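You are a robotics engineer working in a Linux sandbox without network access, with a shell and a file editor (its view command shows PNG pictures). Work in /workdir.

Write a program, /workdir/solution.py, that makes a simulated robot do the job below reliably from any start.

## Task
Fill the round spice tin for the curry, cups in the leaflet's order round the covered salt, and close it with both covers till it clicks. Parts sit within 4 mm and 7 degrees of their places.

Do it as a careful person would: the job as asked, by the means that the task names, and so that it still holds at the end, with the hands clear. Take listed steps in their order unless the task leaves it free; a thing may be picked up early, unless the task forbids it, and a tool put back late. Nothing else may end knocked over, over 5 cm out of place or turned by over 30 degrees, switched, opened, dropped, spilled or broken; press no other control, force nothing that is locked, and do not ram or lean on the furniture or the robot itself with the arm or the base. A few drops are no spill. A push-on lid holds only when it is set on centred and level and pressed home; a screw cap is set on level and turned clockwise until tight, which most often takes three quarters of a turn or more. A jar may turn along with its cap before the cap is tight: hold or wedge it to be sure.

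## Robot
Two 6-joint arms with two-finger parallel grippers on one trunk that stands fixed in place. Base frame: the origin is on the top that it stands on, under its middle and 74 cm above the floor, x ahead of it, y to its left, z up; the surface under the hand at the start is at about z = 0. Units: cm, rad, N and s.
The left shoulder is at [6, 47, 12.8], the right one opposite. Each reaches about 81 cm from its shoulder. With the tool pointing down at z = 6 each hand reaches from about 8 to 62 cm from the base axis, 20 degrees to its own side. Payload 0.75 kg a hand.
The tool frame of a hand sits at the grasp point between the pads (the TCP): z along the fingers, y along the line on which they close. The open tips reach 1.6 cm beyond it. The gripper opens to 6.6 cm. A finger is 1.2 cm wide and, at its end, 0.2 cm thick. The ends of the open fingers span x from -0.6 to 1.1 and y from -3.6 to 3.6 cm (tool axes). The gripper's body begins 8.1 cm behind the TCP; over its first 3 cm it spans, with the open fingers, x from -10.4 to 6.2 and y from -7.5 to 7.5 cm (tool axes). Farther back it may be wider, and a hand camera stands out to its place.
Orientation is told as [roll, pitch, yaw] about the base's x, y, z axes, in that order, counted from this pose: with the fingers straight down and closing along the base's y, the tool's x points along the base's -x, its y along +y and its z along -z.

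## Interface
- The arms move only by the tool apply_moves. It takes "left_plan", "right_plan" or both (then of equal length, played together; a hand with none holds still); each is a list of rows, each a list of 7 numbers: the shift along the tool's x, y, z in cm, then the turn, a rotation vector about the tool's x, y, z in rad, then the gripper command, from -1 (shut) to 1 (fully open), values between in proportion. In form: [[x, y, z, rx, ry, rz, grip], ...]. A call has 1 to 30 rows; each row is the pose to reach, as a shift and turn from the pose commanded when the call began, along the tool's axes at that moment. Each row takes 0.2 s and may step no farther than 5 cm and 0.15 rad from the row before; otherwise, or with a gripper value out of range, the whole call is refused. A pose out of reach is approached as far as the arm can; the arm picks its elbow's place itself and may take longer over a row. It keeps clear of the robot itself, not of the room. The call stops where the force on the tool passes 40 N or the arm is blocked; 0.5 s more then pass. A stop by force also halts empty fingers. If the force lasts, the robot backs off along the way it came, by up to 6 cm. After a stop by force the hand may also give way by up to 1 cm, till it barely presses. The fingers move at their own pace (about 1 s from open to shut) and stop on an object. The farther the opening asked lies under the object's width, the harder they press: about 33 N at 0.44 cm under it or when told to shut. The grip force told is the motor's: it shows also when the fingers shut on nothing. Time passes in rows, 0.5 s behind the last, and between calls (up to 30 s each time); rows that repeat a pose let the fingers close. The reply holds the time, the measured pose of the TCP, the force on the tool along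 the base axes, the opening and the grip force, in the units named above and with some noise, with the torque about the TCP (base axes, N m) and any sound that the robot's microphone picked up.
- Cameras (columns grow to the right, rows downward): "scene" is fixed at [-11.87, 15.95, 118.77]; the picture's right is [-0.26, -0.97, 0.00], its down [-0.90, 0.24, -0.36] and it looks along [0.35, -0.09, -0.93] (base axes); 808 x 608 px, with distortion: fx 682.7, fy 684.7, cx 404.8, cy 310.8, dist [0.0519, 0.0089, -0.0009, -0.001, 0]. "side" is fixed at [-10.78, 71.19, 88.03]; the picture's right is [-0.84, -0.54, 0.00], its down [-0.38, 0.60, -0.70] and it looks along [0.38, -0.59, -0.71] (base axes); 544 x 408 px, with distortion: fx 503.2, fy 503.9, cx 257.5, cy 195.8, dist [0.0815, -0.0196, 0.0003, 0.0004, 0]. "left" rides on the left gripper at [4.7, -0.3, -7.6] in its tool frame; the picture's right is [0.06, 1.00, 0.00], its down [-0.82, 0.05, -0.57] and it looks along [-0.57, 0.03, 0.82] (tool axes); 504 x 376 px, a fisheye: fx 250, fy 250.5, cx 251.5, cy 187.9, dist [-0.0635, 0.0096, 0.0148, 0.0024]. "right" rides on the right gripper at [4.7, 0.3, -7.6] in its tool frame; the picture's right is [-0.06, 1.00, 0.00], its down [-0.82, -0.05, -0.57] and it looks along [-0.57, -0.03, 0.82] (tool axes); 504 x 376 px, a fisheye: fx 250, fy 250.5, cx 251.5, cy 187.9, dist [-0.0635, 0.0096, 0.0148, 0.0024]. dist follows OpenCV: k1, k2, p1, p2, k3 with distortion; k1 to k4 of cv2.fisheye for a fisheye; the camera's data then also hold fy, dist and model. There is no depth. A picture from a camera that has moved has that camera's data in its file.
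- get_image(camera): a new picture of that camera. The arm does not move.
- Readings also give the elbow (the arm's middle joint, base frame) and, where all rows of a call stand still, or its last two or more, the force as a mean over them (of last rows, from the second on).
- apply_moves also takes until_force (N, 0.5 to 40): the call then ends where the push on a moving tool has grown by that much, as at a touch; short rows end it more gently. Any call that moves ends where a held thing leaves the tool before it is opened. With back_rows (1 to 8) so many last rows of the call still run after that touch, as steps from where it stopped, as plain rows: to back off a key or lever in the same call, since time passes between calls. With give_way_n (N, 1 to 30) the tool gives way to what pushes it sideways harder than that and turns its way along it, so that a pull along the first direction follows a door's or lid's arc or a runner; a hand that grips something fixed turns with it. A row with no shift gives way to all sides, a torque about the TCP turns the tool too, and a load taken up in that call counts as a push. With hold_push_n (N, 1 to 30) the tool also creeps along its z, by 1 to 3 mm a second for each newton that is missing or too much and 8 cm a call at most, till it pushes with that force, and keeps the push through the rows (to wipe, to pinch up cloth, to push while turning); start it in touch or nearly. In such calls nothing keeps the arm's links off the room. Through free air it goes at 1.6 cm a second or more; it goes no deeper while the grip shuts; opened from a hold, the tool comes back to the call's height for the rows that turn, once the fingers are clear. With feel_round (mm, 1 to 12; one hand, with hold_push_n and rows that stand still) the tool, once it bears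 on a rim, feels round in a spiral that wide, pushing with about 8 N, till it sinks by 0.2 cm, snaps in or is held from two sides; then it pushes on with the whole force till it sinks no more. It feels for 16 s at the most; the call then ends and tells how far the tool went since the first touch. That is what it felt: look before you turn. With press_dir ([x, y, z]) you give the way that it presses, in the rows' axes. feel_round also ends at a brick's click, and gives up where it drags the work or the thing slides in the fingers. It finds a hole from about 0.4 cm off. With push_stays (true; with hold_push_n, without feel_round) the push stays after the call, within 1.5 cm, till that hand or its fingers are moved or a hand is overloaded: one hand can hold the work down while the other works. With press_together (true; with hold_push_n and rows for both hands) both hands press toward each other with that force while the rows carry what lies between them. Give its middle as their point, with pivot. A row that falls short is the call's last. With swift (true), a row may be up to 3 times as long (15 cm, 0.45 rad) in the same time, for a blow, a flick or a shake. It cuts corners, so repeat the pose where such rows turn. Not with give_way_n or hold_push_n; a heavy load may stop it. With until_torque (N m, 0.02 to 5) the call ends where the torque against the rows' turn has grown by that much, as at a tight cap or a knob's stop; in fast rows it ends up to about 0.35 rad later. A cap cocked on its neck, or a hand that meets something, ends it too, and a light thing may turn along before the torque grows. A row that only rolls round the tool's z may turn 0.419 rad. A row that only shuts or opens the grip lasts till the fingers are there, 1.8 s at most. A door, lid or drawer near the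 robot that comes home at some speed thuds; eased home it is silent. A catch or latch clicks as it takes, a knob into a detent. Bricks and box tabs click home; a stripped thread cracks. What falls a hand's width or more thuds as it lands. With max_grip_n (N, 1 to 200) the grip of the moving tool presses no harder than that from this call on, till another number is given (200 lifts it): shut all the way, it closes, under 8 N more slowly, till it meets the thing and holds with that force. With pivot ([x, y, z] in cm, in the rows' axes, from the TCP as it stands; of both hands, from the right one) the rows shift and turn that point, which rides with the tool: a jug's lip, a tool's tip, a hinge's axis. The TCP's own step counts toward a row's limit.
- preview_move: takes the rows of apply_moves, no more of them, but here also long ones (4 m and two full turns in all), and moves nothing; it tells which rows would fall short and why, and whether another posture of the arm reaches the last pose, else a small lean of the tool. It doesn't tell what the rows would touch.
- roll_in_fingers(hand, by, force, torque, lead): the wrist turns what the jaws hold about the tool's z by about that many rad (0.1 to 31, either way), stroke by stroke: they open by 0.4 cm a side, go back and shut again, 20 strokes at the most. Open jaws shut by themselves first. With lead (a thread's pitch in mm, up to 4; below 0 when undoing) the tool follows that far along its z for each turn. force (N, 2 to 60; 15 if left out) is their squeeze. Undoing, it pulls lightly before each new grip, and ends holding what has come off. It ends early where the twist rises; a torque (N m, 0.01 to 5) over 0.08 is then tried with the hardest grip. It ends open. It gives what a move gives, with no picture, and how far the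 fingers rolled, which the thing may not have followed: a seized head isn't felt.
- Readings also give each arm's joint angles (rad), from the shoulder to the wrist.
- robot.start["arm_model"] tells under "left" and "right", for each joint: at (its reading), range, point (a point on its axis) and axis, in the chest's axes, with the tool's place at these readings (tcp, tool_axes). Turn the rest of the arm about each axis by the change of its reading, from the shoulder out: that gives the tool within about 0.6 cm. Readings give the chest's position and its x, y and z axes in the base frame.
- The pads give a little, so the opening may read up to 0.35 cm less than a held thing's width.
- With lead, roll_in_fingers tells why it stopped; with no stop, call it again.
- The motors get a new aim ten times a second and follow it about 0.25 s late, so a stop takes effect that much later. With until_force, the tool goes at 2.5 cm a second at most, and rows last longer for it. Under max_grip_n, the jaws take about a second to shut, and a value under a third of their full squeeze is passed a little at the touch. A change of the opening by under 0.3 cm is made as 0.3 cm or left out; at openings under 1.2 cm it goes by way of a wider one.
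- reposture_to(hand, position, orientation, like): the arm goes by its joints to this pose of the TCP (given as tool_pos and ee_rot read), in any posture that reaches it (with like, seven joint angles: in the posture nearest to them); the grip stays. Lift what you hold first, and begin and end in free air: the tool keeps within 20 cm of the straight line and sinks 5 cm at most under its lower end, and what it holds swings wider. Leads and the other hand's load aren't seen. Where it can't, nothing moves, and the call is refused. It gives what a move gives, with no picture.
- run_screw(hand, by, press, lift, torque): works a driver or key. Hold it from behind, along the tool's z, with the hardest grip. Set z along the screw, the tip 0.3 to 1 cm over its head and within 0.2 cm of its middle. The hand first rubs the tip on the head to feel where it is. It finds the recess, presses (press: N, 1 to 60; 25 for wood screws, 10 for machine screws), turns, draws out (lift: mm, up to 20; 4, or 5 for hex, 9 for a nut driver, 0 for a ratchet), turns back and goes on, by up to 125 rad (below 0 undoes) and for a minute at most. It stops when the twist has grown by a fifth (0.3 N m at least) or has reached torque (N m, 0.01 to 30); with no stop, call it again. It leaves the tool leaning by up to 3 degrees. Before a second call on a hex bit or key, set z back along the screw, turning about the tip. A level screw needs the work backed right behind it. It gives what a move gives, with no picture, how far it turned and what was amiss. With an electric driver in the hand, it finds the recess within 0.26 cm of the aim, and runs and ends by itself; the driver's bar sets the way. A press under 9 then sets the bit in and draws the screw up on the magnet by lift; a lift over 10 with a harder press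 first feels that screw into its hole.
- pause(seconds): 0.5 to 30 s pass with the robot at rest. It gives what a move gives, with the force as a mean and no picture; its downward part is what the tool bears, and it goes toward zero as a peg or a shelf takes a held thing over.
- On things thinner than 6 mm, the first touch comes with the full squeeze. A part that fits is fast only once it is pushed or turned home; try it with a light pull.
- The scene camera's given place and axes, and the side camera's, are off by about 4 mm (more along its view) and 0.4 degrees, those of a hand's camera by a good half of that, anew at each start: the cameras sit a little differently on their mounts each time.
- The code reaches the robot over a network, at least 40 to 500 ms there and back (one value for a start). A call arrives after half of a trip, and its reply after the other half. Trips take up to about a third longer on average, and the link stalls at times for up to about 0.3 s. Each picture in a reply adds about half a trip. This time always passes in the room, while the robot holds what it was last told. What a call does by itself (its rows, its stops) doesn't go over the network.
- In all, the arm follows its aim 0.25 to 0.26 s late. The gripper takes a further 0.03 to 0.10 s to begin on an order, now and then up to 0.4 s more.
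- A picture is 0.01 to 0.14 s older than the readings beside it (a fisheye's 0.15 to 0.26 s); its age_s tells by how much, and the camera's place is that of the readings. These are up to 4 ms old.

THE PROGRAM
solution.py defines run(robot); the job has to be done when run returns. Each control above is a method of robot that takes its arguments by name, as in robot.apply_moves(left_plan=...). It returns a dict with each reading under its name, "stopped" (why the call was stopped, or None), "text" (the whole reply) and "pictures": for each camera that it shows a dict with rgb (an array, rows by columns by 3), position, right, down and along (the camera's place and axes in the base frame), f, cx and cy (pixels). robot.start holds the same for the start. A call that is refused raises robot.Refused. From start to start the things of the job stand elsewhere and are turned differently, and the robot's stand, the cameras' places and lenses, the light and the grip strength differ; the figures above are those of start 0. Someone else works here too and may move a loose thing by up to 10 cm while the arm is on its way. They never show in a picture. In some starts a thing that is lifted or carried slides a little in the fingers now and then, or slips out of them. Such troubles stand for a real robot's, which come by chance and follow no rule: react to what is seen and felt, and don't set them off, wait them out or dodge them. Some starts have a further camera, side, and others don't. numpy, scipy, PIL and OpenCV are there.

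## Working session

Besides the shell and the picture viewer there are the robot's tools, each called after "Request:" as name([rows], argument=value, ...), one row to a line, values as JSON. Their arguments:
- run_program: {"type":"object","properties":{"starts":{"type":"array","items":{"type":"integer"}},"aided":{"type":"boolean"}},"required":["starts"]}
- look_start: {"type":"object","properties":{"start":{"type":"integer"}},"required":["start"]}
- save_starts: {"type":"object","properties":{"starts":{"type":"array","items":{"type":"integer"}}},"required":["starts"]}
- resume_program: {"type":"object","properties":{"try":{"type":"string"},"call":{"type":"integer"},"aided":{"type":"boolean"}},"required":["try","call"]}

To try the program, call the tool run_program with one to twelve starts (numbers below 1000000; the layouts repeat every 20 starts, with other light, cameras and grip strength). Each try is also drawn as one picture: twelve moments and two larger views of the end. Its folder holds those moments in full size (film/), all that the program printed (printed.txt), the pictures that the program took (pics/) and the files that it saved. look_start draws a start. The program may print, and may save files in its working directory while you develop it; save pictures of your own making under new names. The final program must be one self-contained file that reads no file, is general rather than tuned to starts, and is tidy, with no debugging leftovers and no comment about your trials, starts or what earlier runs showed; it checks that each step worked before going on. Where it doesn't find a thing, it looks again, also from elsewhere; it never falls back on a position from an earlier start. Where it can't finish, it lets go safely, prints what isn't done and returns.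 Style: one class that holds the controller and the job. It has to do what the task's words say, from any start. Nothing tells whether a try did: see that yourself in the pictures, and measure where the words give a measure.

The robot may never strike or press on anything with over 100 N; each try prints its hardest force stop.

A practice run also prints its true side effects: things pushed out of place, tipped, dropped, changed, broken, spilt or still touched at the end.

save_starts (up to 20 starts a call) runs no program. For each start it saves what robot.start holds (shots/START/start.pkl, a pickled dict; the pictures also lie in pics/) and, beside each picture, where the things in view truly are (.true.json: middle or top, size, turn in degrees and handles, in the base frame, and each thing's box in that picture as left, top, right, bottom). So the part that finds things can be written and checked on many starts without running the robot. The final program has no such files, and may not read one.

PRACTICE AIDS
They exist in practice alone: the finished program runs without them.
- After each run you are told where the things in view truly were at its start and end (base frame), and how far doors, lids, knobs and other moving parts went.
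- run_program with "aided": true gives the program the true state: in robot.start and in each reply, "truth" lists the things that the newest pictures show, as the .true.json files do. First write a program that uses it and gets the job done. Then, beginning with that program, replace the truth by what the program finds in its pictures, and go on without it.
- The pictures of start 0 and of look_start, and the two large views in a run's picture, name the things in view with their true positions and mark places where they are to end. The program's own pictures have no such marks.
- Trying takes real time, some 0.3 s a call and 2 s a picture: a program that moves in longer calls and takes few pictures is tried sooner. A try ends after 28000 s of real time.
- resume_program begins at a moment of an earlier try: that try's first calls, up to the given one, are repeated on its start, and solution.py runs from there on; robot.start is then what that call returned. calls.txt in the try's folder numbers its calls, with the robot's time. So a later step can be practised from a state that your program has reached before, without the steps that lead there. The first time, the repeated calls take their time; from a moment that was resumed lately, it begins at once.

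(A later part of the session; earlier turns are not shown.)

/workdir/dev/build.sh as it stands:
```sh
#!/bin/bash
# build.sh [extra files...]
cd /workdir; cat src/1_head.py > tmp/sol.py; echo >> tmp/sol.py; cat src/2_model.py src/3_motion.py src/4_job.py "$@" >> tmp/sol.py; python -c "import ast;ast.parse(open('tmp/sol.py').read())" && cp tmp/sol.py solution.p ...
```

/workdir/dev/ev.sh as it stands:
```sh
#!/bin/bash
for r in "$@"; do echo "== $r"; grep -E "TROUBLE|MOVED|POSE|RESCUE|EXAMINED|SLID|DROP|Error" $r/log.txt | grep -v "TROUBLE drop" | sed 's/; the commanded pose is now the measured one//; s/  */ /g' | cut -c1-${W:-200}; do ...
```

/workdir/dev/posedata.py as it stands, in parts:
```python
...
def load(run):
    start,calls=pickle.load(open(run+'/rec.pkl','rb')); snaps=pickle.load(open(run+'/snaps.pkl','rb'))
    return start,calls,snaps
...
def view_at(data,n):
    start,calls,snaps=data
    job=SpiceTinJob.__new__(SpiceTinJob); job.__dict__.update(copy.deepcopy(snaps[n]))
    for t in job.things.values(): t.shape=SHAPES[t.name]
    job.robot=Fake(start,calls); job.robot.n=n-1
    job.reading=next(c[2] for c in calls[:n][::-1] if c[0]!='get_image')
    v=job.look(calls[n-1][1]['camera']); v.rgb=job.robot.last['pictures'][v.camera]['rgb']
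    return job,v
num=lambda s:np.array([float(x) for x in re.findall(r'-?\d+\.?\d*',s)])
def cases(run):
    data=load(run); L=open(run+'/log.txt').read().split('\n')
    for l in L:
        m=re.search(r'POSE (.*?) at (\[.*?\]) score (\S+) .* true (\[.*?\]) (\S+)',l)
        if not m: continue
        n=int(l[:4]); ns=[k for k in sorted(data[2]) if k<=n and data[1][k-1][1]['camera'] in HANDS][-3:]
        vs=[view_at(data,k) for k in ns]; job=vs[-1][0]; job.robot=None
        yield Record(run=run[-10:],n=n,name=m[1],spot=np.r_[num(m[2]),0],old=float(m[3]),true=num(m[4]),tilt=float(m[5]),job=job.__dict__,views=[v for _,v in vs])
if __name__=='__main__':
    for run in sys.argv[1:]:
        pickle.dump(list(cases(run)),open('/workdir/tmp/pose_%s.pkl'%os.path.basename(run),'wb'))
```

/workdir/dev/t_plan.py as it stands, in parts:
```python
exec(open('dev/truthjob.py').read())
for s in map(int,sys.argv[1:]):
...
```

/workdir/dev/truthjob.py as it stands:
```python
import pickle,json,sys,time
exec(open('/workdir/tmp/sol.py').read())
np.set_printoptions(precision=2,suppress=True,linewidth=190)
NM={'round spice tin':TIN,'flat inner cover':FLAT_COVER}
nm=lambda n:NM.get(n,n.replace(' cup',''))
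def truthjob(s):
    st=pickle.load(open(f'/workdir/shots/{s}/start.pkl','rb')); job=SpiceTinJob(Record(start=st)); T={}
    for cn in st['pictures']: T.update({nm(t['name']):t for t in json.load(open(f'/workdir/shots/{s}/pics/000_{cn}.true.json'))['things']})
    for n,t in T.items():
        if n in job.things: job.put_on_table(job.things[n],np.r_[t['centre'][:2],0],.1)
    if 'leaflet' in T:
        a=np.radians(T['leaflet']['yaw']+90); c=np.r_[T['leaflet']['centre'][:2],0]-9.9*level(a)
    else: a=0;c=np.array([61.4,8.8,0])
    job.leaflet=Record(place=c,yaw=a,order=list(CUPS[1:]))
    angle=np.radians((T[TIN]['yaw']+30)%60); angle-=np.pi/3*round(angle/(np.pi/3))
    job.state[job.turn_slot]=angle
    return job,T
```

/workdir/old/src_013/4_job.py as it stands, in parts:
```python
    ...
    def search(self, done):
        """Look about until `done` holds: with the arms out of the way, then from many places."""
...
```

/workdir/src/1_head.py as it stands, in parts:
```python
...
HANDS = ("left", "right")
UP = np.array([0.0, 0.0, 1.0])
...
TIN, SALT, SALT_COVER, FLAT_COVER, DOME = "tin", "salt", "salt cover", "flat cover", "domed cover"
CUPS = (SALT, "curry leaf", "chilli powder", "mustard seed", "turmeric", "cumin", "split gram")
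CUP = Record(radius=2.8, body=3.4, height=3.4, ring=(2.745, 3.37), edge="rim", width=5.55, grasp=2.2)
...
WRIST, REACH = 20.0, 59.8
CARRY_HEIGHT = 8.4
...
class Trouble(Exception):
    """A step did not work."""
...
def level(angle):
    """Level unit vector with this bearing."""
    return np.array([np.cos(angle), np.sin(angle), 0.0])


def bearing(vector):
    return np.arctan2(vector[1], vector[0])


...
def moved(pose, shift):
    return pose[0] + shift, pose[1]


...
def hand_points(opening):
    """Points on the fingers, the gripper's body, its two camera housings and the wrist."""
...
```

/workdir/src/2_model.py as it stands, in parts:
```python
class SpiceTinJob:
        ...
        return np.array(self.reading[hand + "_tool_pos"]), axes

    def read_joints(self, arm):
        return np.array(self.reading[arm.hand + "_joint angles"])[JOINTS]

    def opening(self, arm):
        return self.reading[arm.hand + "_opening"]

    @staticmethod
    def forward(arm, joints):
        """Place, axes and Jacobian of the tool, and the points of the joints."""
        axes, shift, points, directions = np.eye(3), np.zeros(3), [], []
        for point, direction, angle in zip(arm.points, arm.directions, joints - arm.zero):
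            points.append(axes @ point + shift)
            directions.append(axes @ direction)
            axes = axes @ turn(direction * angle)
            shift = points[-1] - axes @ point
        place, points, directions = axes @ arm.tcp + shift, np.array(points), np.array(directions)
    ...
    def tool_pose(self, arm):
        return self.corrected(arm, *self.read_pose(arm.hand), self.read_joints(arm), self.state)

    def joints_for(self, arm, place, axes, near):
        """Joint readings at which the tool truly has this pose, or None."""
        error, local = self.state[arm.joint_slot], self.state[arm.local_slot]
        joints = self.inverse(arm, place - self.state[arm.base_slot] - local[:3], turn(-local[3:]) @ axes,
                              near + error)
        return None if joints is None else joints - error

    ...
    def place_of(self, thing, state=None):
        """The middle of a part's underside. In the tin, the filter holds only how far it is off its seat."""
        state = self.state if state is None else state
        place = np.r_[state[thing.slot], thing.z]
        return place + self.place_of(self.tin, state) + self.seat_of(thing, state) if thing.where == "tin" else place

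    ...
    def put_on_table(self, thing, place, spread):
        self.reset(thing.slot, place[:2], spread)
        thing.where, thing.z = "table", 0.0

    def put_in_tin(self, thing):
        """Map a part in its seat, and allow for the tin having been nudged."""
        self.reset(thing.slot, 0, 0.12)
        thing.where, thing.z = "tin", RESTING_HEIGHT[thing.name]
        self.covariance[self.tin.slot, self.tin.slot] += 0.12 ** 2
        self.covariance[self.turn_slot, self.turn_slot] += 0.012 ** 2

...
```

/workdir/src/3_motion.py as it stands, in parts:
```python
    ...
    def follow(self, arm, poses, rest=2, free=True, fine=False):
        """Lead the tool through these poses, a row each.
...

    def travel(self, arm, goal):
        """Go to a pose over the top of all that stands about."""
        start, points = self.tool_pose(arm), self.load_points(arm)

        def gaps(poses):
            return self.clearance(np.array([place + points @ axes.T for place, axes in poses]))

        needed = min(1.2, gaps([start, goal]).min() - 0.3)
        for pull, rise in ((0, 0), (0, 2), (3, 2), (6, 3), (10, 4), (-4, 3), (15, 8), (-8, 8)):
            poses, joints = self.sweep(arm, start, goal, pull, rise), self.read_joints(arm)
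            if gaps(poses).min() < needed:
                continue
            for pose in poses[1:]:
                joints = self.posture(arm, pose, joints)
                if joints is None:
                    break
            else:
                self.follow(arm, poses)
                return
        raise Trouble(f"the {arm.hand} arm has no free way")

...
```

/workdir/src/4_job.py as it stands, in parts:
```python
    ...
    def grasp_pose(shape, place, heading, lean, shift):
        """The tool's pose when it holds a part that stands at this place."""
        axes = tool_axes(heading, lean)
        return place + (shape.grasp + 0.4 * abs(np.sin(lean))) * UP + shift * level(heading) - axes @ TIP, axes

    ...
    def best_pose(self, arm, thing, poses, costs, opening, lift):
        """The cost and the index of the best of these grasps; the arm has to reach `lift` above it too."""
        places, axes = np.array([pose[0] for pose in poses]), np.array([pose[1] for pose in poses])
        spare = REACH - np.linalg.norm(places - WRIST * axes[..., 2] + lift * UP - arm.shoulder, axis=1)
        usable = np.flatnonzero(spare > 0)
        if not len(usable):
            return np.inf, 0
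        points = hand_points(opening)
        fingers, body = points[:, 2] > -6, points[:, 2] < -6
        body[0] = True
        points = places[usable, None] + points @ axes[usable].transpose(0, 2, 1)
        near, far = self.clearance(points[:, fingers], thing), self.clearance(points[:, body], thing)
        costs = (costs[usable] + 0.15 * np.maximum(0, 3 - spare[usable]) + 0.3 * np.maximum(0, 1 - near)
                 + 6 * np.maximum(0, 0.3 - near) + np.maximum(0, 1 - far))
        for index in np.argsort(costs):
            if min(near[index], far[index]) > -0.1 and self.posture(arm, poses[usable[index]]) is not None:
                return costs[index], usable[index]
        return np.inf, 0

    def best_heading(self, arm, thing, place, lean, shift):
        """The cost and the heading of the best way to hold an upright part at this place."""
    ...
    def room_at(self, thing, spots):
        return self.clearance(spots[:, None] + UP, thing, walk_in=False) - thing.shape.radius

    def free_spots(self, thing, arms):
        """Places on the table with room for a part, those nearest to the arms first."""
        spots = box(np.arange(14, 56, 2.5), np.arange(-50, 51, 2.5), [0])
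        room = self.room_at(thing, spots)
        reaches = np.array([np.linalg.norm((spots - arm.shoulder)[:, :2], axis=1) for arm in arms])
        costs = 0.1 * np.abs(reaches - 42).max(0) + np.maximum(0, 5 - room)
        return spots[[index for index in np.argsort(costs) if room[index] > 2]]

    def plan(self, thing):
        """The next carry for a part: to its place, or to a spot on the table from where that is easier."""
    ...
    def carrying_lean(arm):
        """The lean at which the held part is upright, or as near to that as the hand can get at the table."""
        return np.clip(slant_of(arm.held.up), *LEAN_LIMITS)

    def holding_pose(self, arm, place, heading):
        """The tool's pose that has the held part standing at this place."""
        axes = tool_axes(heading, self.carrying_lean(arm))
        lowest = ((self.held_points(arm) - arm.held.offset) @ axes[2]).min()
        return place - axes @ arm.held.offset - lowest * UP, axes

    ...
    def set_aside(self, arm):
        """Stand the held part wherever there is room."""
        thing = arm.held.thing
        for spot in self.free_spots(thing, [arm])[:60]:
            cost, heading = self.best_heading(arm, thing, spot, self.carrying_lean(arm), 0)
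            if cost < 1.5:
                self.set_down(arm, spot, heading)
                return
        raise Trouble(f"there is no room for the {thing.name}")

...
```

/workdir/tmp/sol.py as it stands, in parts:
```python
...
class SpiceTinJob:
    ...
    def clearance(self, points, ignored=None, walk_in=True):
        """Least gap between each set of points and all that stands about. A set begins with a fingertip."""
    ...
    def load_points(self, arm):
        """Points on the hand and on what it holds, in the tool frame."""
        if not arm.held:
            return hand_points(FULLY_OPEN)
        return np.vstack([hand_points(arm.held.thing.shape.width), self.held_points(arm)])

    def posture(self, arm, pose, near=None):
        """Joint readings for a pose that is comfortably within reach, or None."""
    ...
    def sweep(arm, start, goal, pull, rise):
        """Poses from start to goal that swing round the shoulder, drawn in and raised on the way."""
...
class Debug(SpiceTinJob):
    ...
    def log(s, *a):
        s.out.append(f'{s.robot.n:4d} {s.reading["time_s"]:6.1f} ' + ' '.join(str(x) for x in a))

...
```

```bash
cd /workdir; W=190 dev/ev.sh runs/017_start1 runs/017_start4 runs/017_start6 runs/017_start7 runs/017_start10 | sed 's/views.*//; s/look .* HELD/HELD/'
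```

```text
== runs/017_start1
 22 47.5 DROP salt over [41.74 11.94 8.19]
 33 68.3 EXAMINED salt [32.19 13.74] True table
 74 143.7 DROP curry leaf over [47.33 9.42 8.32]
 85 165.5 POSE curry leaf at [49.6 32. ] score 0.00 mid [39.4 10.4 5.8] up [0. 0. 1.] tilt 0 true [39.4, 10.4, 4.1] 77 
 85 165.5 EXAMINED curry leaf [49.6 32. ] False None
 85 165.5 EXAMINED curry leaf [ 83.8 -14. ] False None
 91 179.2 POSE curry leaf at [47.33 9.42] score 0.55 mid [39.21 10.23 4.03] up [0.98 0.17 0.15] tilt 82 true [39.4, 10.4, 4.1] 77 
 97 193.3 POSE curry leaf at [37.55 9.95] score 0.56 mid [39.3 10.19 3.92] up [0.97 0.18 0.17] tilt 80 true [39.4, 10.4, 4.1] 77 
 97 193.3 RESCUE curry leaf left slant 50 tool z [-0.49 -0.09 -0.87]
 106 212.0 TROUBLE the left arm has no free way
 109 220.6 TROUBLE the left arm has no free way
 110 220.6 TROUBLE the left arm has no free way
 111 220.6 TROUBLE the left arm has no free way
 112 220.6 TROUBLE the left arm has no free way
 113 220.6 TROUBLE the left arm has no free way
 114 220.6 TROUBLE the left arm has no free way
== runs/017_start4
 16 33.3 MOVED salt [44.9, -17.2, 1.7] [37.4, -19.9, 1.7] 0 98.0 97.0
 16 33.3 TROUBLE the salt is not where it was
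 27 51.7 EXAMINED salt [ 37.48 -19.59] True table
 41 73.9 DROP salt over [40.13 0.16 8.34]
 52 92.1 POSE salt at [56.8 26.6] score 0.00 mid [40.1 -6.1 4.7] up [0. 0. 1.] tilt 0 true [40.1, -6.1, 3.0] 0 
 52 92.1 EXAMINED salt [56.8 26.6] False None
 58 103.3 POSE salt at [61.4 26.2] score 0.00 mid [40.1 -6.1 4.7] up [0. 0. 1.] tilt 0 true [40.1, -6.1, 3.0] 0 
 58 103.3 EXAMINED salt [61.4 26.2] False None
 64 115.4 POSE salt at [40.13 0.16] score 0.97 mid [40.13 -5.92 2.84] up [0.02 0.03 1. ] tilt 2 true [40.1, -6.1, 3.0] 0 
 71 132.5 POSE salt at [40.1 -5.97] score 0.99 mid [40.06 -5.88 2.89] up [0.03 0.01 1. ] tilt 2 true [40.1, -6.1, 3.0] 0 
 71 132.5 RESCUE salt right slant 1 tool z [-0.03 0. -1. ]
 89 164.2 EXAMINED salt [40.13 0.16] True table
 129 225.4 DROP curry leaf travel [36.76 9.62 8.08]
 140 242.6 EXAMINED curry leaf [29.79 18.6 ] True table
 178 309.0 DROP chilli powder over [43.01 -4.49 8.54]
 183 315.2 EXAMINED chilli powder [ 83.8 -23.4] False None
 183 315.2 EXAMINED chilli powder [83.8 21.6] False None
 189 327.9 POSE chilli powder at [43.01 -4.49] score 0.54 mid [36.16 -5.25 3.36] up [ 0.83 0.55 -0.1 ] tilt 96 true [36.2, -5.5, 3.4] 82 
 195 339.3 POSE chilli powder at [34.75 -6.18] score 0.53 mid [36.21 -5.26 3.33] up [ 0.83 0.55 -0.09] tilt 95 true [36.2, -5.5, 3.4] 82 
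 195 339.3 TROUBLE the chilli powder can't be gripped as it lies
 205 356.7 POSE chilli powder at [56.2 26.8] score 0.00 mid [36.2 -5.5 5.1] up [0. 0. 1.] tilt 0 true [36.2, -5.5, 3.4] 82 
 205 356.7 EXAMINED chilli powder [56.2 26.8] False None
 205 356.7 EXAMINED chilli powder [ 83.8 -23.2] False None
 212 372.3 POSE chilli powder at [43.01 -4.49] score 0.57 mid [36.2 -5.28 3.31] up [ 0.83 0.54 -0.1 ] tilt 96 true [36.2, -5.5, 3.4] 82 
 218 383.8 POSE chilli powder at [34.78 -6.2 ] score 0.55 mid [36.2 -5.25 3.3 ] up [ 0.83 0.55 -0.11] tilt 96 true [36.2, -5.5, 3.4] 82 
 218 383.8 TROUBLE the chilli powder can't be gripped as it lies
 228 400.7 POSE chilli powder at [57.2 26.4] score 0.00 mid [36.2 -5.5 5.1] up [0. 0. 1.] tilt 0 true [36.2, -5.5, 3.4] 82 
 228 400.7 EXAMINED chilli powder [57.2 26.4] False None
 234 411.8 POSE chilli powder at [61. 26.] score 0.00 mid [36.2 -5.5 5.1] up [0. 0. 1.] tilt 0 true [36.2, -5.5, 3.4] 82 
 234 411.8 EXAMINED chilli powder [61. 26.] False None
 241 427.4 POSE chilli powder at [43.01 -4.49] score 0.53 mid [36.13 -5.21 3.27] up [ 0.82 0.55 -0.11] tilt 96 true [36.2, -5.5, 3.4] 82 
 247 438.9 POSE chilli powder at [34.72 -6.15] score 0.52 mid [36.17 -5.25 3.33] up [ 0.82 0.56 -0.11] tilt 96 true [36.2, -5.5, 3.4] 82 
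 247 438.9 RESCUE chilli powder right slant 82 tool z [-0.19 -0.17 -0.97]
 256 456.0 TROUBLE the right arm has no free way
 259 464.0 TROUBLE the right arm has no free way
 260 464.0 TROUBLE the right arm has no free way
 261 464.0 TROUBLE the right arm has no free way
 262 464.0 TROUBLE the right arm has no free way
 263 464.0 TROUBLE the right arm has no free way
 264 464.0 TROUBLE the right arm has no free way
== runs/017_start6
 22 41.2 DROP salt over [32.76 -9.32 8.6 ]
 33 59.6 EXAMINED salt [22.06 -8.29] True table
 74 118.4 DROP curry leaf travel [27.99 -2.58 8.57]
 85 137.5 EXAMINED curry leaf [23.5 -0.13] True table
 122 197.5 DROP chilli powder over [ 37.28 -13.81 8.72]
 133 214.5 POSE chilli powder at [ 52.2 -40.4] score 0.00 mid [35.4 -9.7 7.2] up [0. 0. 1.] tilt 0 true [35.4, -9.7, 5.5] 0 
 133 214.5 EXAMINED chilli powder [ 52.2 -40.4] False None
 139 225.5 POSE chilli powder at [ 47.6 -42.8] score 0.00 mid [35.4 -9.7 7.2] up [0. 0. 1.] tilt 0 true [35.4, -9.7, 5.5] 0 
 139 225.5 EXAMINED chilli powder [ 47.6 -42.8] False None
 145 236.4 POSE chilli powder at [ 37.28 -13.81] score 1.15 mid [35.26 -9.58 5.42] up [0.04 0.01 1. ] tilt 2 true [35.4, -9.7, 5.5] 0 
 151 247.9 POSE chilli powder at [35.2 -9.6] score 1.19 mid [35.29 -9.59 5.37] up [0.05 0. 1. ] tilt 3 true [35.4, -9.7, 5.5] 0 
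 151 247.9 RESCUE chilli powder right slant 2 tool z [-0.03 0.02 -1. ]
 165 274.3 EXAMINED chilli powder [ 37.28 -13.81] True table
 202 326.6 DROP mustard seed travel [ 31.7 -14.97 8.31]
 213 343.9 POSE mustard seed at [ 24. -18.8] score 0.91 mid [ 23.51 -18.09 2.68] up [-0.83 -0.55 -0. ] tilt 90 true [23.6, -18.2, 2.8] 90 
 219 355.6 POSE mustard seed at [ 24.92 -17.14] score 0.88 mid [ 23.54 -18.14 2.68] up [-0.83 -0.55 -0.01] tilt 90 true [23.6, -18.2, 2.8] 90 
 219 355.6 RESCUE mustard seed right slant -35 tool z [ 0.68 0.45 -0.57]
 235 387.1 EXAMINED mustard seed [ 24. -18.8] True table
 276 448.0 DROP turmeric over [29.13 -7.97 8.94]
 287 466.4 POSE turmeric at [19.2 20.6] score 0.00 mid [32.1 -4.9 4.9] up [0. 0. 1.] tilt 0 true [32.1, -4.9, 3.2] 90 
 287 466.4 EXAMINED turmeric [19.2 20.6] False None
 293 481.4 POSE turmeric at [13. 27.4] score 0.00 mid [32.1 -4.9 4.9] up [0. 0. 1.] tilt 0 true [32.1, -4.9, 3.2] 90 
 293 481.4 EXAMINED turmeric [13. 27.4] False None
 300 496.9 POSE turmeric at [29.13 -7.97] score 0.29 mid [31.82 -4.65 2.87] up [ 0.73 0.66 -0.16] tilt 99 true [32.1, -4.9, 3.2] 90 
 306 508.5 POSE turmeric at [30.57 -5.78] score 0.32 mid [31.71 -4.76 2.85] up [ 0.75 0.59 -0.28] tilt 106 true [32.1, -4.9, 3.2] 90 
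 306 508.5 TROUBLE the turmeric can't be gripped as it lies
 316 526.0 POSE turmeric at [20.2 20.4] score 0.00 mid [32.1 -4.9 4.9] up [0. 0. 1.] tilt 0 true [32.1, -4.9, 3.2] 90 
 316 526.0 EXAMINED turmeric [20.2 20.4] False None
 322 540.9 POSE turmeric at [14.4 26.8] score 0.00 mid [32.1 -4.9 4.9] up [0. 0. 1.] tilt 0 true [32.1, -4.9, 3.2] 90 
 322 540.9 EXAMINED turmeric [14.4 26.8] False None
 329 556.1 POSE turmeric at [29.13 -7.97] score 0.32 mid [31.83 -4.62 2.68] up [ 0.7 0.68 -0.21] tilt 102 true [32.1, -4.9, 3.2] 90 
 335 567.8 POSE turmeric at [30.64 -5.79] score 0.32 mid [31.72 -4.74 2.89] up [ 0.73 0.64 -0.24] tilt 104 true [32.1, -4.9, 3.2] 90 
 335 567.8 TROUBLE the turmeric can't be gripped as it lies
 345 585.2 POSE turmeric at [20.4 20.4] score 0.00 mid [32.1 -4.9 4.9] up [0. 0. 1.] tilt 0 true [32.1, -4.9, 3.2] 90 
 345 585.2 EXAMINED turmeric [20.4 20.4] False None
 351 600.3 POSE turmeric at [14.4 26.6] score 0.00 mid [32.1 -4.9 4.9] up [0. 0. 1.] tilt 0 true [32.1, -4.9, 3.2] 90 
 351 600.3 EXAMINED turmeric [14.4 26.6] False None
 358 615.6 POSE turmeric at [29.13 -7.97] score 0.33 mid [31.76 -4.69 2.86] up [ 0.64 0.71 -0.29] tilt 107 true [32.1, -4.9, 3.2] 90 
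 364 627.2 POSE turmeric at [30.68 -5.9 ] score 0.31 mid [31.71 -4.72 2.8 ] up [ 0.7 0.69 -0.16] tilt 99 true [32.1, -4.9, 3.2] 90 
 364 627.2 TROUBLE the turmeric can't be gripped as it lies
 374 644.7 POSE turmeric at [20.4 20.6] score 0.00 mid [32.1 -4.9 4.9] up [0. 0. 1.] tilt 0 true [32.1, -4.9, 3.2] 90 
 374 644.7 EXAMINED turmeric [20.4 20.6] False None
 380 659.7 POSE turmeric at [14.6 26.6] score 0.00 mid [32.1 -4.9 4.9] up [0. 0. 1.] tilt 0 true [32.1, -4.9, 3.2] 90 
 380 659.7 EXAMINED turmeric [14.6 26.6] False None
 387 675.0 POSE turmeric at [29.13 -7.97] score 0.33 mid [31.76 -4.66 2.87] up [ 0.71 0.66 -0.23] tilt 103 true [32.1, -4.9, 3.2] 90 
 393 686.5 POSE turmeric at [30.55 -5.79] score 0.33 mid [31.79 -4.6 2.68] up [ 0.66 0.73 -0.2 ] tilt 101 true [32.1, -4.9, 3.2] 90 
 393 686.5 TROUBLE the turmeric can't be gripped as it lies
== runs/017_start7
 30 59.6 DROP salt travel [39.19 -1.07 8.37]
 41 81.5 POSE salt at [-5.6 4.6] score 0.00 mid [36.8 -6.7 4.9] up [0. 0. 1.] tilt 0 true [36.8, -6.7, 3.2] 90 
 41 81.5 EXAMINED salt [-5.6 4.6] False None
 48 100.8 POSE salt at [-6. -2.] score 0.00 mid [36.8 -6.7 4.9] up [0. 0. 1.] tilt 0 true [36.8, -6.7, 3.2] 90 
 48 100.8 EXAMINED salt [-6. -2.] False None
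 54 114.5 POSE salt at [39.19 -1.07] score 0.58 mid [36.99 -6.69 3.27] up [-0.13 0.99 0.04] tilt 88 true [36.8, -6.7, 3.2] 90 
 60 127.8 POSE salt at [37.22 -8.38] score 0.54 mid [37.08 -6.61 3.12] up [-0.17 0.99 -0. ] tilt 90 true [36.8, -6.7, 3.2] 90 
 60 127.8 RESCUE salt left slant -50 tool z [ 0.11 -0.63 -0.77]
 77 168.4 EXAMINED salt [39.19 -1.07] True table
 121 242.9 DROP curry leaf over [42.9 1.46 7.64]
 126 249.8 EXAMINED curry leaf [83.8 27.6] False None
 132 264.8 POSE curry leaf at [-5.6 4.8] score 0.00 mid [35.1 3.9 4.9] up [0. 0. 1.] tilt 0 true [35.1, 3.9, 3.2] 90 
 132 264.8 EXAMINED curry leaf [-5.6 4.8] False None
 138 278.1 POSE curry leaf at [42.9 1.46] score 0.44 mid [35.66 4.37 3.33] up [ 0.66 -0.74 -0.09] tilt 95 true [35.1, 3.9, 3.2] 90 
 144 291.3 POSE curry leaf at [34.53 5.64] score 0.44 mid [35.37 4.26 3.31] up [ 0.67 -0.73 -0.12] tilt 97 true [35.1, 3.9, 3.2] 90 
 144 291.3 RESCUE curry leaf right slant -47 tool z [-0.51 0.57 -0.64]
 161 334.4 EXAMINED curry leaf [42.9 1.46] True table
 202 411.0 DROP chilli powder over [44.86 -4.56 8.42]
 213 431.8 EXAMINED chilli powder [53.35 0.21] True table
 214 431.8 TROUBLE neither hand can bring the chilli powder to its place
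 217 440.4 TROUBLE neither hand can bring the chilli powder to its place
 219 440.4 TROUBLE neither hand can bring the chilli powder to its place
 221 440.4 TROUBLE neither hand can bring the chilli powder to its place
== runs/017_start10
 24 51.5 DROP salt over [38.74 -0.25 8.37]
 35 71.6 POSE salt at [ 46.4 -29. ] score 0.00 mid [38.2 -3.4 4.7] up [0. 0. 1.] tilt 0 true [38.2, -3.4, 3.0] 0 
 35 71.6 EXAMINED salt [ 46.4 -29. ] False None
 41 84.1 POSE salt at [ 52.2 -29.8] score 0.00 mid [38.2 -3.4 4.7] up [0. 0. 1.] tilt 0 true [38.2, -3.4, 3.0] 0 
 41 84.1 EXAMINED salt [ 52.2 -29.8] False None
 47 96.4 POSE salt at [38.74 -0.25] score 0.96 mid [38.25 -3.36 3.03] up [0. 0.01 1. ] tilt 1 true [38.2, -3.4, 3.0] 0 
 53 109.3 POSE salt at [38.24 -3.38] score 0.99 mid [38.27 -3.37 3. ] up [-0. 0.03 1. ] tilt 2 true [38.2, -3.4, 3.0] 0 
 53 109.3 RESCUE salt right slant 6 tool z [ 0.07 0.05 -1. ]
 67 137.9 EXAMINED salt [38.74 -0.25] True table
 106 207.1 DROP curry leaf travel [28.28 4.75 8.24]
 117 227.4 EXAMINED curry leaf [21.58 8.01] True table
 159 302.3 DROP chilli powder over [40.05 -3.27 8.98]
 170 321.9 POSE chilli powder at [ 46.8 -29. ] score 0.00 mid [32.5 0.1 3.8] up [0. 0. 1.] tilt 0 true [32.5, 0.1, 2.1] 0 
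 170 321.9 EXAMINED chilli powder [ 46.8 -29. ] False None
 176 334.4 POSE chilli powder at [ 52.4 -29.8] score 0.00 mid [32.5 0.1 3.8] up [0. 0. 1.] tilt 0 true [32.5, 0.1, 2.1] 0 
 176 334.4 EXAMINED chilli powder [ 52.4 -29.8] False None
 182 346.6 POSE chilli powder at [40.05 -3.27] score 1.06 mid [32.76 0.24 1.94] up [-0.12 0. 0.99] tilt 7 true [32.5, 0.1, 2.1] 0 
 189 364.4 POSE chilli powder at [32.97 0.23] score 1.09 mid [32.73 0.25 1.92] up [-0.05 -0.06 1. ] tilt 5 true [32.5, 0.1, 2.1] 0 
 189 364.4 RESCUE chilli powder right slant -9 tool z [-0.1 0.04 -0.99]
 207 405.9 EXAMINED chilli powder [40.05 -3.27] True table
 246 486.0 DROP mustard seed over [37.17 -5.45 8.63]
 257 505.5 POSE mustard seed at [ 46.8 -29. ] score 0.00 mid [35.6 -5.2 4.9] up [0. 0. 1.] tilt 0 true [35.6, -5.2, 3.2] 90 
 257 505.5 EXAMINED mustard seed [ 46.8 -29. ] False None
 263 517.8 POSE mustard seed at [ 51. -29.2] score 0.00 mid [35.6 -5.2 4.9] up [0. 0. 1.] tilt 0 true [35.6, -5.2, 3.2] 90 
 263 517.8 EXAMINED mustard seed [ 51. -29.2] False None
 269 529.5 POSE mustard seed at [37.17 -5.45] score 0.53 mid [35.82 -5.03 3.18] up [-0.96 0.29 -0.01] tilt 90 true [35.6, -5.2, 3.2] 90 
 275 542.4 POSE mustard seed at [37.44 -5.53] score 0.55 mid [35.85 -5.04 3.22] up [-0.95 0.31 -0.04] tilt 92 true [35.6, -5.2, 3.2] 90 
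 275 542.4 TROUBLE the mustard seed can't be gripped as it lies
 285 561.5 POSE mustard seed at [ 46.8 -29. ] score 0.00 mid [35.6 -5.2 4.9] up [0. 0. 1.] tilt 0 true [35.6, -5.2, 3.2] 90 
 285 561.5 EXAMINED mustard seed [ 46.8 -29. ] False None
 291 573.6 POSE mustard seed at [ 51.2 -29.2] score 0.00 mid [35.6 -5.2 4.9] up [0. 0. 1.] tilt 0 true [35.6, -5.2, 3.2] 90 
 291 573.6 EXAMINED mustard seed [ 51.2 -29.2] False None
 297 585.5 POSE mustard seed at [37.17 -5.45] score 0.54 mid [35.89 -4.88 3.23] up [-0.96 0.29 -0.03] tilt 91 true [35.6, -5.2, 3.2] 90 
 303 598.3 POSE mustard seed at [37.51 -5.38] score 0.56 mid [35.87 -4.92 3.25] up [-0.95 0.3 -0.03] tilt 92 true [35.6, -5.2, 3.2] 90 
 303 598.3 TROUBLE the mustard seed can't be gripped as it lies
 313 617.5 POSE mustard seed at [ 46.8 -29. ] score 0.00 mid [35.6 -5.2 4.9] up [0. 0. 1.] tilt 0 true [35.6, -5.2, 3.2] 90 
 313 617.5 EXAMINED mustard seed [ 46.8 -29. ] False None
 319 629.9 POSE mustard seed at [ 51.8 -29.4] score 0.00 mid [35.6 -5.2 4.9] up [0. 0. 1.] tilt 0 true [35.6, -5.2, 3.2] 90 
 319 629.9 EXAMINED mustard seed [ 51.8 -29.4] False None
 325 641.9 POSE mustard seed at [37.17 -5.45] score 0.52 mid [35.76 -5.23 3.11] up [-0.96 0.29 -0.02] tilt 91 true [35.6, -5.2, 3.2] 90 
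 331 654.7 POSE mustard seed at [37.38 -5.73] score 0.52 mid [35.88 -4.94 3.22] up [-0.95 0.31 -0.03] tilt 92 true [35.6, -5.2, 3.2] 90 
 331 654.7 TROUBLE the mustard seed can't be gripped as it lies
 341 673.8 POSE mustard seed at [ 46.8 -29. ] score 0.00 mid [35.6 -5.2 4.9] up [0. 0. 1.] tilt 0 true [35.6, -5.2, 3.2] 90 
 341 673.8 EXAMINED mustard seed [ 46.8 -29. ] False None
 347 686.2 POSE mustard seed at [ 51.6 -29.4] score 0.00 mid [35.6 -5.2 4.9] up [0. 0. 1.] tilt 0 true [35.6, -5.2, 3.2] 90 
 347 686.2 EXAMINED mustard seed [ 51.6 -29.4] False None
 353 698.2 POSE mustard seed at [37.17 -5.45] score 0.54 mid [35.83 -5.11 3.16] up [-0.96 0.28 -0.03] tilt 92 true [35.6, -5.2, 3.2] 90 
 359 711.1 POSE mustard seed at [37.46 -5.58] score 0.54 mid [35.88 -5.04 3.25] up [-0.96 0.29 -0.05] tilt 93 true [35.6, -5.2, 3.2] 90 
 359 711.1 TROUBLE the mustard seed can't be gripped as it lies
```

```bash
cd /workdir; python - <<'EOF'
s=open('dev/posedata.py').read()
a=s.index('def cases(run)')
s=s[:a]+'''def cases(run):
    data=load(run); L=open(run+'/log.txt').read().split('\\n'); seen=Counter()
    for l in L:
        m=re.search(r'POSE (.*?) at (\\[.*?\\]) score (\\S+) mid (\\[.*?\\]) up (\\[.*?\\]) .* true (\\[.*?\\]) (\\S+)( views .*)?',l)
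        if not m: continue
        n=int(l[:4]); ns=num(m[8]).astype(int) if m[8] else [k for k in sorted(data[2]) if k<=n and data[1][k-1][1]['camera'] in HANDS][-3:]
        near=np.linalg.norm(num(m[2])-num(m[6])[:2])<12; key=(m[1],m[6],near,len(ns)>5); seen[key]+=1
        if seen[key]>2: continue
        yield Record(run=run,n=n,name=m[1],spot=np.r_[num(m[2]),0],old=float(m[3]),mid=num(m[4]),up=num(m[5]),true=num(m[6]),tilt=float(m[7]),ns=list(ns),near=near)
def loaded(c,data):
    vs=[view_at(data,k) for k in c.ns]; return vs[int(np.argmax(c.ns))][0],[v for _,v in vs]
'''
open('dev/posedata.py','w').write(s)
EOF
rm tmp/pose_*.pkl; cat > tmp/d1.py <<'EOF'
import sys; exec(open('/workdir/dev/posedata.py').read())
data=load('runs/017_start7'); job,v=view_at(data,214); th=job.things['chilli powder']; p=job.place_of(th); print(p,job.leaflet.place,len(th.failed))
for arm in job.arms.values():
    print(arm.hand,[ '%d:%.1f'%(np.degrees(l),job.best_heading(arm,th,p,l,0)[0]) for l in np.radians([25,30,35,40,45,50])])
    h=bearing(p-arm.shoulder)
    for l in (30,35,40):
        pose=job.grasp_pose(CUP,p,h,np.radians(l),0); P=pose[0]+hand_points(6.6)@pose[1].T; c=job.clearance(P[:,None],th,False); 
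        print(l,'spare %.1f'%(REACH-np.linalg.norm(pose[0]-WRIST*pose[1][:,2]+8.4*UP-arm.shoulder)),c.min().round(2),hand_points(6.6)[c.argmin()],P[c.argmin()])
print(job.free_spots(th,job.arms.values())[:4])
for r,n,hand in (('runs/017_start1',106,'left'),('runs/017_start4',256,'right')):
    data=load(r); job,v=view_at(data,n); arm=job.arms[hand]; th=arm.held.thing; start=job.tool_pose(arm)
    for spot in job.free_spots(th,[arm])[:60]:
        cost,heading=job.best_heading(arm,th,spot,job.carrying_lean(arm),0)
        if cost<1.5: break
    goal=job.holding_pose(arm,spot+CARRY_HEIGHT*UP,heading); print(r,spot,cost,np.degrees([heading,job.carrying_lean(arm)]),job.posture(arm,goal),start[0])
    poses=job.sweep(arm,start,goal,0,0); j=job.read_joints(arm); print(j,arm.limits.T)
    print(job.clearance(np.array([p+job.load_points(arm)@R.T for p,R in poses])).round(1))
    for p in poses: j=job.joints_for(arm,*p,j); print(j, job.posture(arm,p,j) is not None) if job.posture(arm,p,j) is None else 0
EOF
python tmp/d1.py 2>&1 | cut -c1-220
```

```text
[53.34  0.21  0.  ] [62.9  0.8  0. ] 1
left ['25:inf', '29:inf', '35:inf', '40:inf', '45:inf', '50:inf']
30 spare 1.3 -1.65 [ 1.88 -5.08 -1.9 ] [47.62 -1.18  4.66]
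35 spare 3.1 -1.87 [ 2.03 -5.29 -2.4 ] [47.05 -0.91  4.73]
40 spare 4.8 -2.17 [ 2.03 -5.29 -2.4 ] [46.92 -0.78  4.43]
right ['25:inf', '29:inf', '35:inf', '40:inf', '45:inf', '50:inf']
30 spare 1.0 -1.59 [ 2.03  5.15 -2.4 ] [47.19  1.46  5.01]
35 spare 2.8 -1.87 [ 2.03  5.15 -2.4 ] [47.04  1.3   4.73]
40 spare 4.5 -2.1 [ 2.03  5.15 -2.4 ] [46.91  1.17  4.43]
[[14.   0.   0. ]
 [16.5  0.   0. ]
 [14.   2.5  0. ]
 [14.  15.   0. ]]
runs/017_start1 [14.  5.  0.] 0.02617993877991494 [-89.22  49.42] None [40.85 10.53 12.14]
[0.67 0.87 0.65 0.38 1.97 0.91] [[-3.05 -1.82  0.03 -3.05 -1.83 -3.05]
 [ 3.05  1.22  3.11  3.05  2.2   3.05]]
[1.8 1.3 1.  1.5 2.2 2.4 2.9 3.8 4.7 5.7 5.3 5.2 5.2 5.2 5.4 5.8 6.2 6.8 7.5 8.1 7.8 7.3 6.7 6.3]
[ 1.31 -0.05  2.2   0.24  0.27 -0.38] False
[ 1.3  -0.07  2.26  0.67  0.21 -0.86] False
[ 1.29 -0.07  2.29  1.05  0.21 -1.28] False
[ 1.29 -0.08  2.31  1.23  0.23 -1.47] False
runs/017_start4 [ 36.5 -17.5   0. ] 0.02617993877991494 [34.05 50.  ] None [36.79 -4.54 12.1 ]
[0.94 0.99 0.35 0.02 2.06 0.36] [[-3.05 -1.82  0.03 -3.05 -1.83 -3.05]
 [ 3.05  1.22  3.11  3.05  2.2   3.05]]
[2.2 1.9 1.5 1.3 1.4 1.7 2.2 2.8 3.5 4.3 5.1 5.6 5.9]
[ 0.88 -0.07  2.26 -1.02  0.23  1.16] False
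[ 0.88 -0.08  2.3  -1.24  0.21  1.38] False
```

```bash
cd /workdir; cat > tmp/d2.py <<'EOF'
import glob,re,pickle,numpy as np
num=lambda s:np.array([float(x) for x in re.findall(r'-?\d+\.?\d*',s)])
R=lambda n:10.2 if 'tin' in n else 9.8 if 'flat' in n else 10.6 if 'dome' in n else 2.8
for f in sorted(glob.glob('runs/01*/log.txt')+glob.glob('runs/00[5-9]*/log.txt')):
    L=open(f).read().split('\n'); M=[l for l in L if 'MOVED' in l]
    if not M: continue
    try: start,calls=pickle.load(open(f.replace('log.txt','rec.pkl'),'rb'))
    except Exception: continue
    for l in M:
        m=re.search(r'MOVED (.*?) (\[.*?\]) (\[.*?\])',l); a,b=num(m[2]),num(m[3])
        if np.linalg.norm(a-b)<3 or abs(a[2]-b[2])>.2 or (a[2]>2.05 and 'tin' not in m[1] and 'dome' not in m[1]): continue
        T={}
        for c in [(0,0,start)]+calls[:int(l[:4])]:
            t=c[2].get('truth') or []; t=t['things'] if isinstance(t,dict) else t
            T.update({x['name']:np.array(x['centre']) for x in t})
        g=sorted((np.linalg.norm((p-b)[:2])-R(n)-R(m[1]),n) for n,p in T.items() if n!='leaflet' and np.linalg.norm((p-b)[:2])>.3 and not('tin' in m[1] and np.linalg.norm((p-a)[:2])<8 or 'tin' in m[1] and np.linalg.norm((p-b)[:2])<8))
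        print(f[5:-8],l[:4],m[1],a[:2],b[:2],'d %.1f'%np.linalg.norm(a-b),'gap %.1f'%g[0][0],g[0][1],'reach %.0f'%min(np.hypot(b[0]-6,abs(b[1])-47),99))
EOF
python tmp/d2.py; grep -h -B2 "left the tool" runs/01[1345]*/log.txt runs/008*/log.txt | grep -v TEXT | cut -c1-150 | head -50
```

```text
011_start0   76 chilli powder [53.6 11.6] [58.   9.1] d 5.1 gap 8.7 round spice tin reach 64
011_start5  281 domed cover [ 36.4 -34.5] [ 36.8 -26.5] d 8.0 gap 10.8 round spice tin reach 37
013_start12  115 mustard seed [13.8  0.2] [8.8 8.4] d 9.6 gap 7.0 turmeric cup reach 39
014_start14   13 tin [36.4 -6.9] [ 30.3 -13.7] d 9.1 gap 2.3 split gram cup reach 41
015_start8  126 turmeric [13.6  7.6] [17.8 12.9] d 6.8 gap 5.1 round spice tin reach 36
016_start0  133 chilli powder [53.6 11.6] [55.8 19.1] d 7.8 gap 5.6 flat inner cover reach 57
016_start2   42 curry leaf [21.3 29. ] [28.7 35.7] d 10.0 gap 4.7 flat inner cover reach 25
016_start8  179 mustard seed [ 39.1 -14.7] [ 44.1 -18.9] d 6.5 gap 3.5 domed cover reach 47
017_start4   16 salt [ 44.9 -17.2] [ 37.4 -19.9] d 8.0 gap 3.7 salt cover reach 41
 260  390.2   fingers 0 -> 1.25 19.5 shift [-0.2  -0.08 -0.14]
 261  391.8 TROUBLE the right arm was stopped: stopped in row 3 (right hand): the held thing left the tool; the commanded pose is now the measured one
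--
  42   79.8  look left 2  inn [ 0.05 -0.04 -0.01] HELD 0.79 off [-0.36 -0.07  3.67] at [ 7.89 32.26  8.34] tilt [ 0.2 -0.2] true [7.9, 32.4] [8.3, 11.
  42   79.8 PUT curry leaf [52.44  9.54  0.4 ] head -194
  43   83.2 TROUBLE stopped in row 8 (left hand): the held thing left the tool; the commanded pose is now the measured one
--
 309  471.7   fingers 0 -> 2.87 21.8 shift [-0.01  0.01 -0.07]
 310  474.1 TROUBLE stopped in row 7 (left hand): the held thing left the tool; the commanded pose is now the measured one
--
 128  218.4   fingers 0 -> 5.45 18.0 shift [ 0.05 -0.03  0.02]
 129  221.2 TROUBLE stopped in row 6 (right hand): the held thing left the tool; the commanded pose is now the measured one
--
 270  462.4   fingers 0 -> 5.48 19.0 shift [ 0.01 -0.01 -0.04]
 271  466.2 TROUBLE stopped in row 12 (right hand): the held thing left the tool; the commanded pose is now the measured one
--
  20   43.3   fingers 0 -> 5.52 19.7 shift [-0.   -0.06 -0.13]
  21   46.3 TROUBLE stopped in row 9 (right hand): the held thing left the tool; the commanded pose is now the measured one
--
  93  174.8   fingers 0 -> 5.52 20.2 shift [-0.08 -0.06 -0.41]
  94  177.4 TROUBLE stopped in row 8 (right hand): the held thing left the tool; the commanded pose is now the measured one
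--
 301  544.0   fingers 0 -> 2.88 19.5 shift [-0.02 -0.07 -0.16]
 302  547.3 TROUBLE stopped in row 9 (right hand): the held thing left the tool; the commanded pose is now the measured one
--
 195  323.2   move r 11 by [ 6.44 21.16  0.21] err [-0.09  0.05 -0.17] [0.1 0.5 0.7] F [-2. -9. -3.] op 5.47 b [  0  -4 -10  10  10   4]
 196  323.2  look right 4  inn [-0.05 -0.07  0.06] HELD 1.00 off [ 0.46 -0.05  3.65] at [13.83 -0.04  8.3 ] tilt [0.6 0.3] true [14.2, 0.0] [8.2, 11.6
 197  326.0 TROUBLE stopped in row 6 (right hand): the held thing left the tool; the commanded pose is now the measured one
--
  87  157.1   fingers 0 -> 5.51 17.7 shift [ 0.05 -0.04 -0.1 ]
  88  161.2 TROUBLE the right arm was stopped: stopped in row 10 (right hand): the held thing left the tool; the commanded pose is now the measured on
--
 250  439.1   fingers 0 -> 2.87 18.5 shift [-0.08  0.02 -0.15]
 251  441.9 TROUBLE the right arm was stopped: stopped in row 8 (right hand): the held thing left the tool; the commanded pose is now the measured one
```

```bash
cd /workdir; cat > tmp/ed.py <<'EOF'
def sub(f,a,b):
    f='/workdir/'+f; s=open(f).read(); assert s.count(a)==1,(f,a,s.count(a)); open(f,'w').write(s.replace(a,b))
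def between(f,a,b,new):
    f='/workdir/'+f; s=open(f).read(); assert s.count(a)==1,(a,s.count(a)); i=s.index(a); j=s.index(b,i+1); open(f,'w').write(s[:i]+new+s[j:])
H,M,V,J='src/1_head.py','src/2_model.py','src/3_motion.py','src/4_job.py'
EOF
python - <<'EOF'
exec(open('tmp/ed.py').read())
between(V,'    def travel(self, arm, goal):','    @staticmethod\n    def grip_for','''    def route(self, arm, goal):
        """Poses that lead to a goal over the top of all that stands about, or None."""
        start, points = self.tool_pose(arm), self.load_points(arm)

        def gaps(poses):
            return self.clearance(np.array([place + points @ axes.T for place, axes in poses]))

        needed = min(1.2, gaps([start, goal]).min() - 0.3)
        for pull, rise in ((0, 0), (0, 2), (3, 2), (6, 3), (10, 4), (-4, 3), (15, 8), (-8, 8)):
            poses, joints = self.sweep(arm, start, goal, pull, rise), self.read_joints(arm)
            if gaps(poses).min() < needed:
                continue
            for pose in poses[1:]:
                joints = self.posture(arm, pose, joints)
                if joints is None:
                    break
            else:
                return poses
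        return None

    def travel(self, arm, goal):
        poses = self.route(arm, goal)
        if poses is None:
            raise Trouble(f"the {arm.hand} arm has no free way")
        self.follow(arm, poses)

''')
sub(J,'''        for index in np.argsort(costs):
            if min(near[index], far[index]) > -0.1 and self.posture(arm, poses[usable[index]]) is not None:
''','''        for index in np.argsort(costs):
            ends = (moved(poses[usable[index]], above * UP) for above in (0, lift))
            if min(near[index], far[index]) > -0.1 and all(self.posture(arm, end) is not None for end in ends):
''')
sub(J,'''        for spot in self.free_spots(thing, [arm])[:60]:
            cost, heading = self.best_heading(arm, thing, spot, self.carrying_lean(arm), 0)
            if cost < 1.5:
''','''        for spot in self.free_spots(thing, [arm]):
            cost, heading = self.best_heading(arm, thing, spot, self.carrying_lean(arm), 0)
            if cost < 1.5 and self.route(arm, self.holding_pose(arm, spot + CARRY_HEIGHT * UP, heading)):
''')
EOF
dev/build.sh; cat > dev/t_moved.py <<'EOF'
exec(open('dev/truthjob.py').read())
rnd=np.random.default_rng(int(sys.argv[2])); bad=n=0; mode=sys.argv[1]
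def shift(job,th):
    p=job.place_of(th)
    for _ in range(200):
        q=p+rnd.uniform(5,10)*level(rnd.uniform(0,6.3))
        if job.room_at(th,q[None])[0]>(2 if th.name!=TIN else 1.5) and q[0]>0 and np.hypot(q[0]-6,abs(q[1])-47)<68: job.put_on_table(th,q,.1); return q
for s in map(int,sys.argv[3:]):
  for rep in range(3):
    job,T=truthjob(s); out=[]
    if mode=='tin': q=shift(job,job.tin); n+=1
    for name in (*CUPS,SALT_COVER,FLAT_COVER,DOME):
        th=job.things[name]
        if th.where is None: job.put_in_tin(th); continue
        if mode!='tin': q=shift(job,th); n+=1
        try:
            for k in range(3):
                w=job.plan(th)
                if w.spot is None: break
                job.put_on_table(th,w.spot,.1)
        except Trouble:
            bad+=1; print(s,name,q[:2].round(1),'tin',job.place_of(job.tin)[:2].round(1),'room %.1f'%job.room_at(th,job.place_of(th)[None])[0],flush=True)
            if mode=='tin': break
        job.put_in_tin(th)
print(mode,bad,'of',n)
EOF
export OMP_NUM_THREADS=1; (timeout 570 python dev/t_moved.py part 0 $(seq 0 19) > tmp/p1.txt 2>&1 & timeout 570 python dev/t_moved.py tin 0 $(seq 0 19) > tmp/p2.txt 2>&1; wait); cat tmp/p1.txt tmp/p2.txt
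```

```text
part 0 of 600
tin 0 of 60
```

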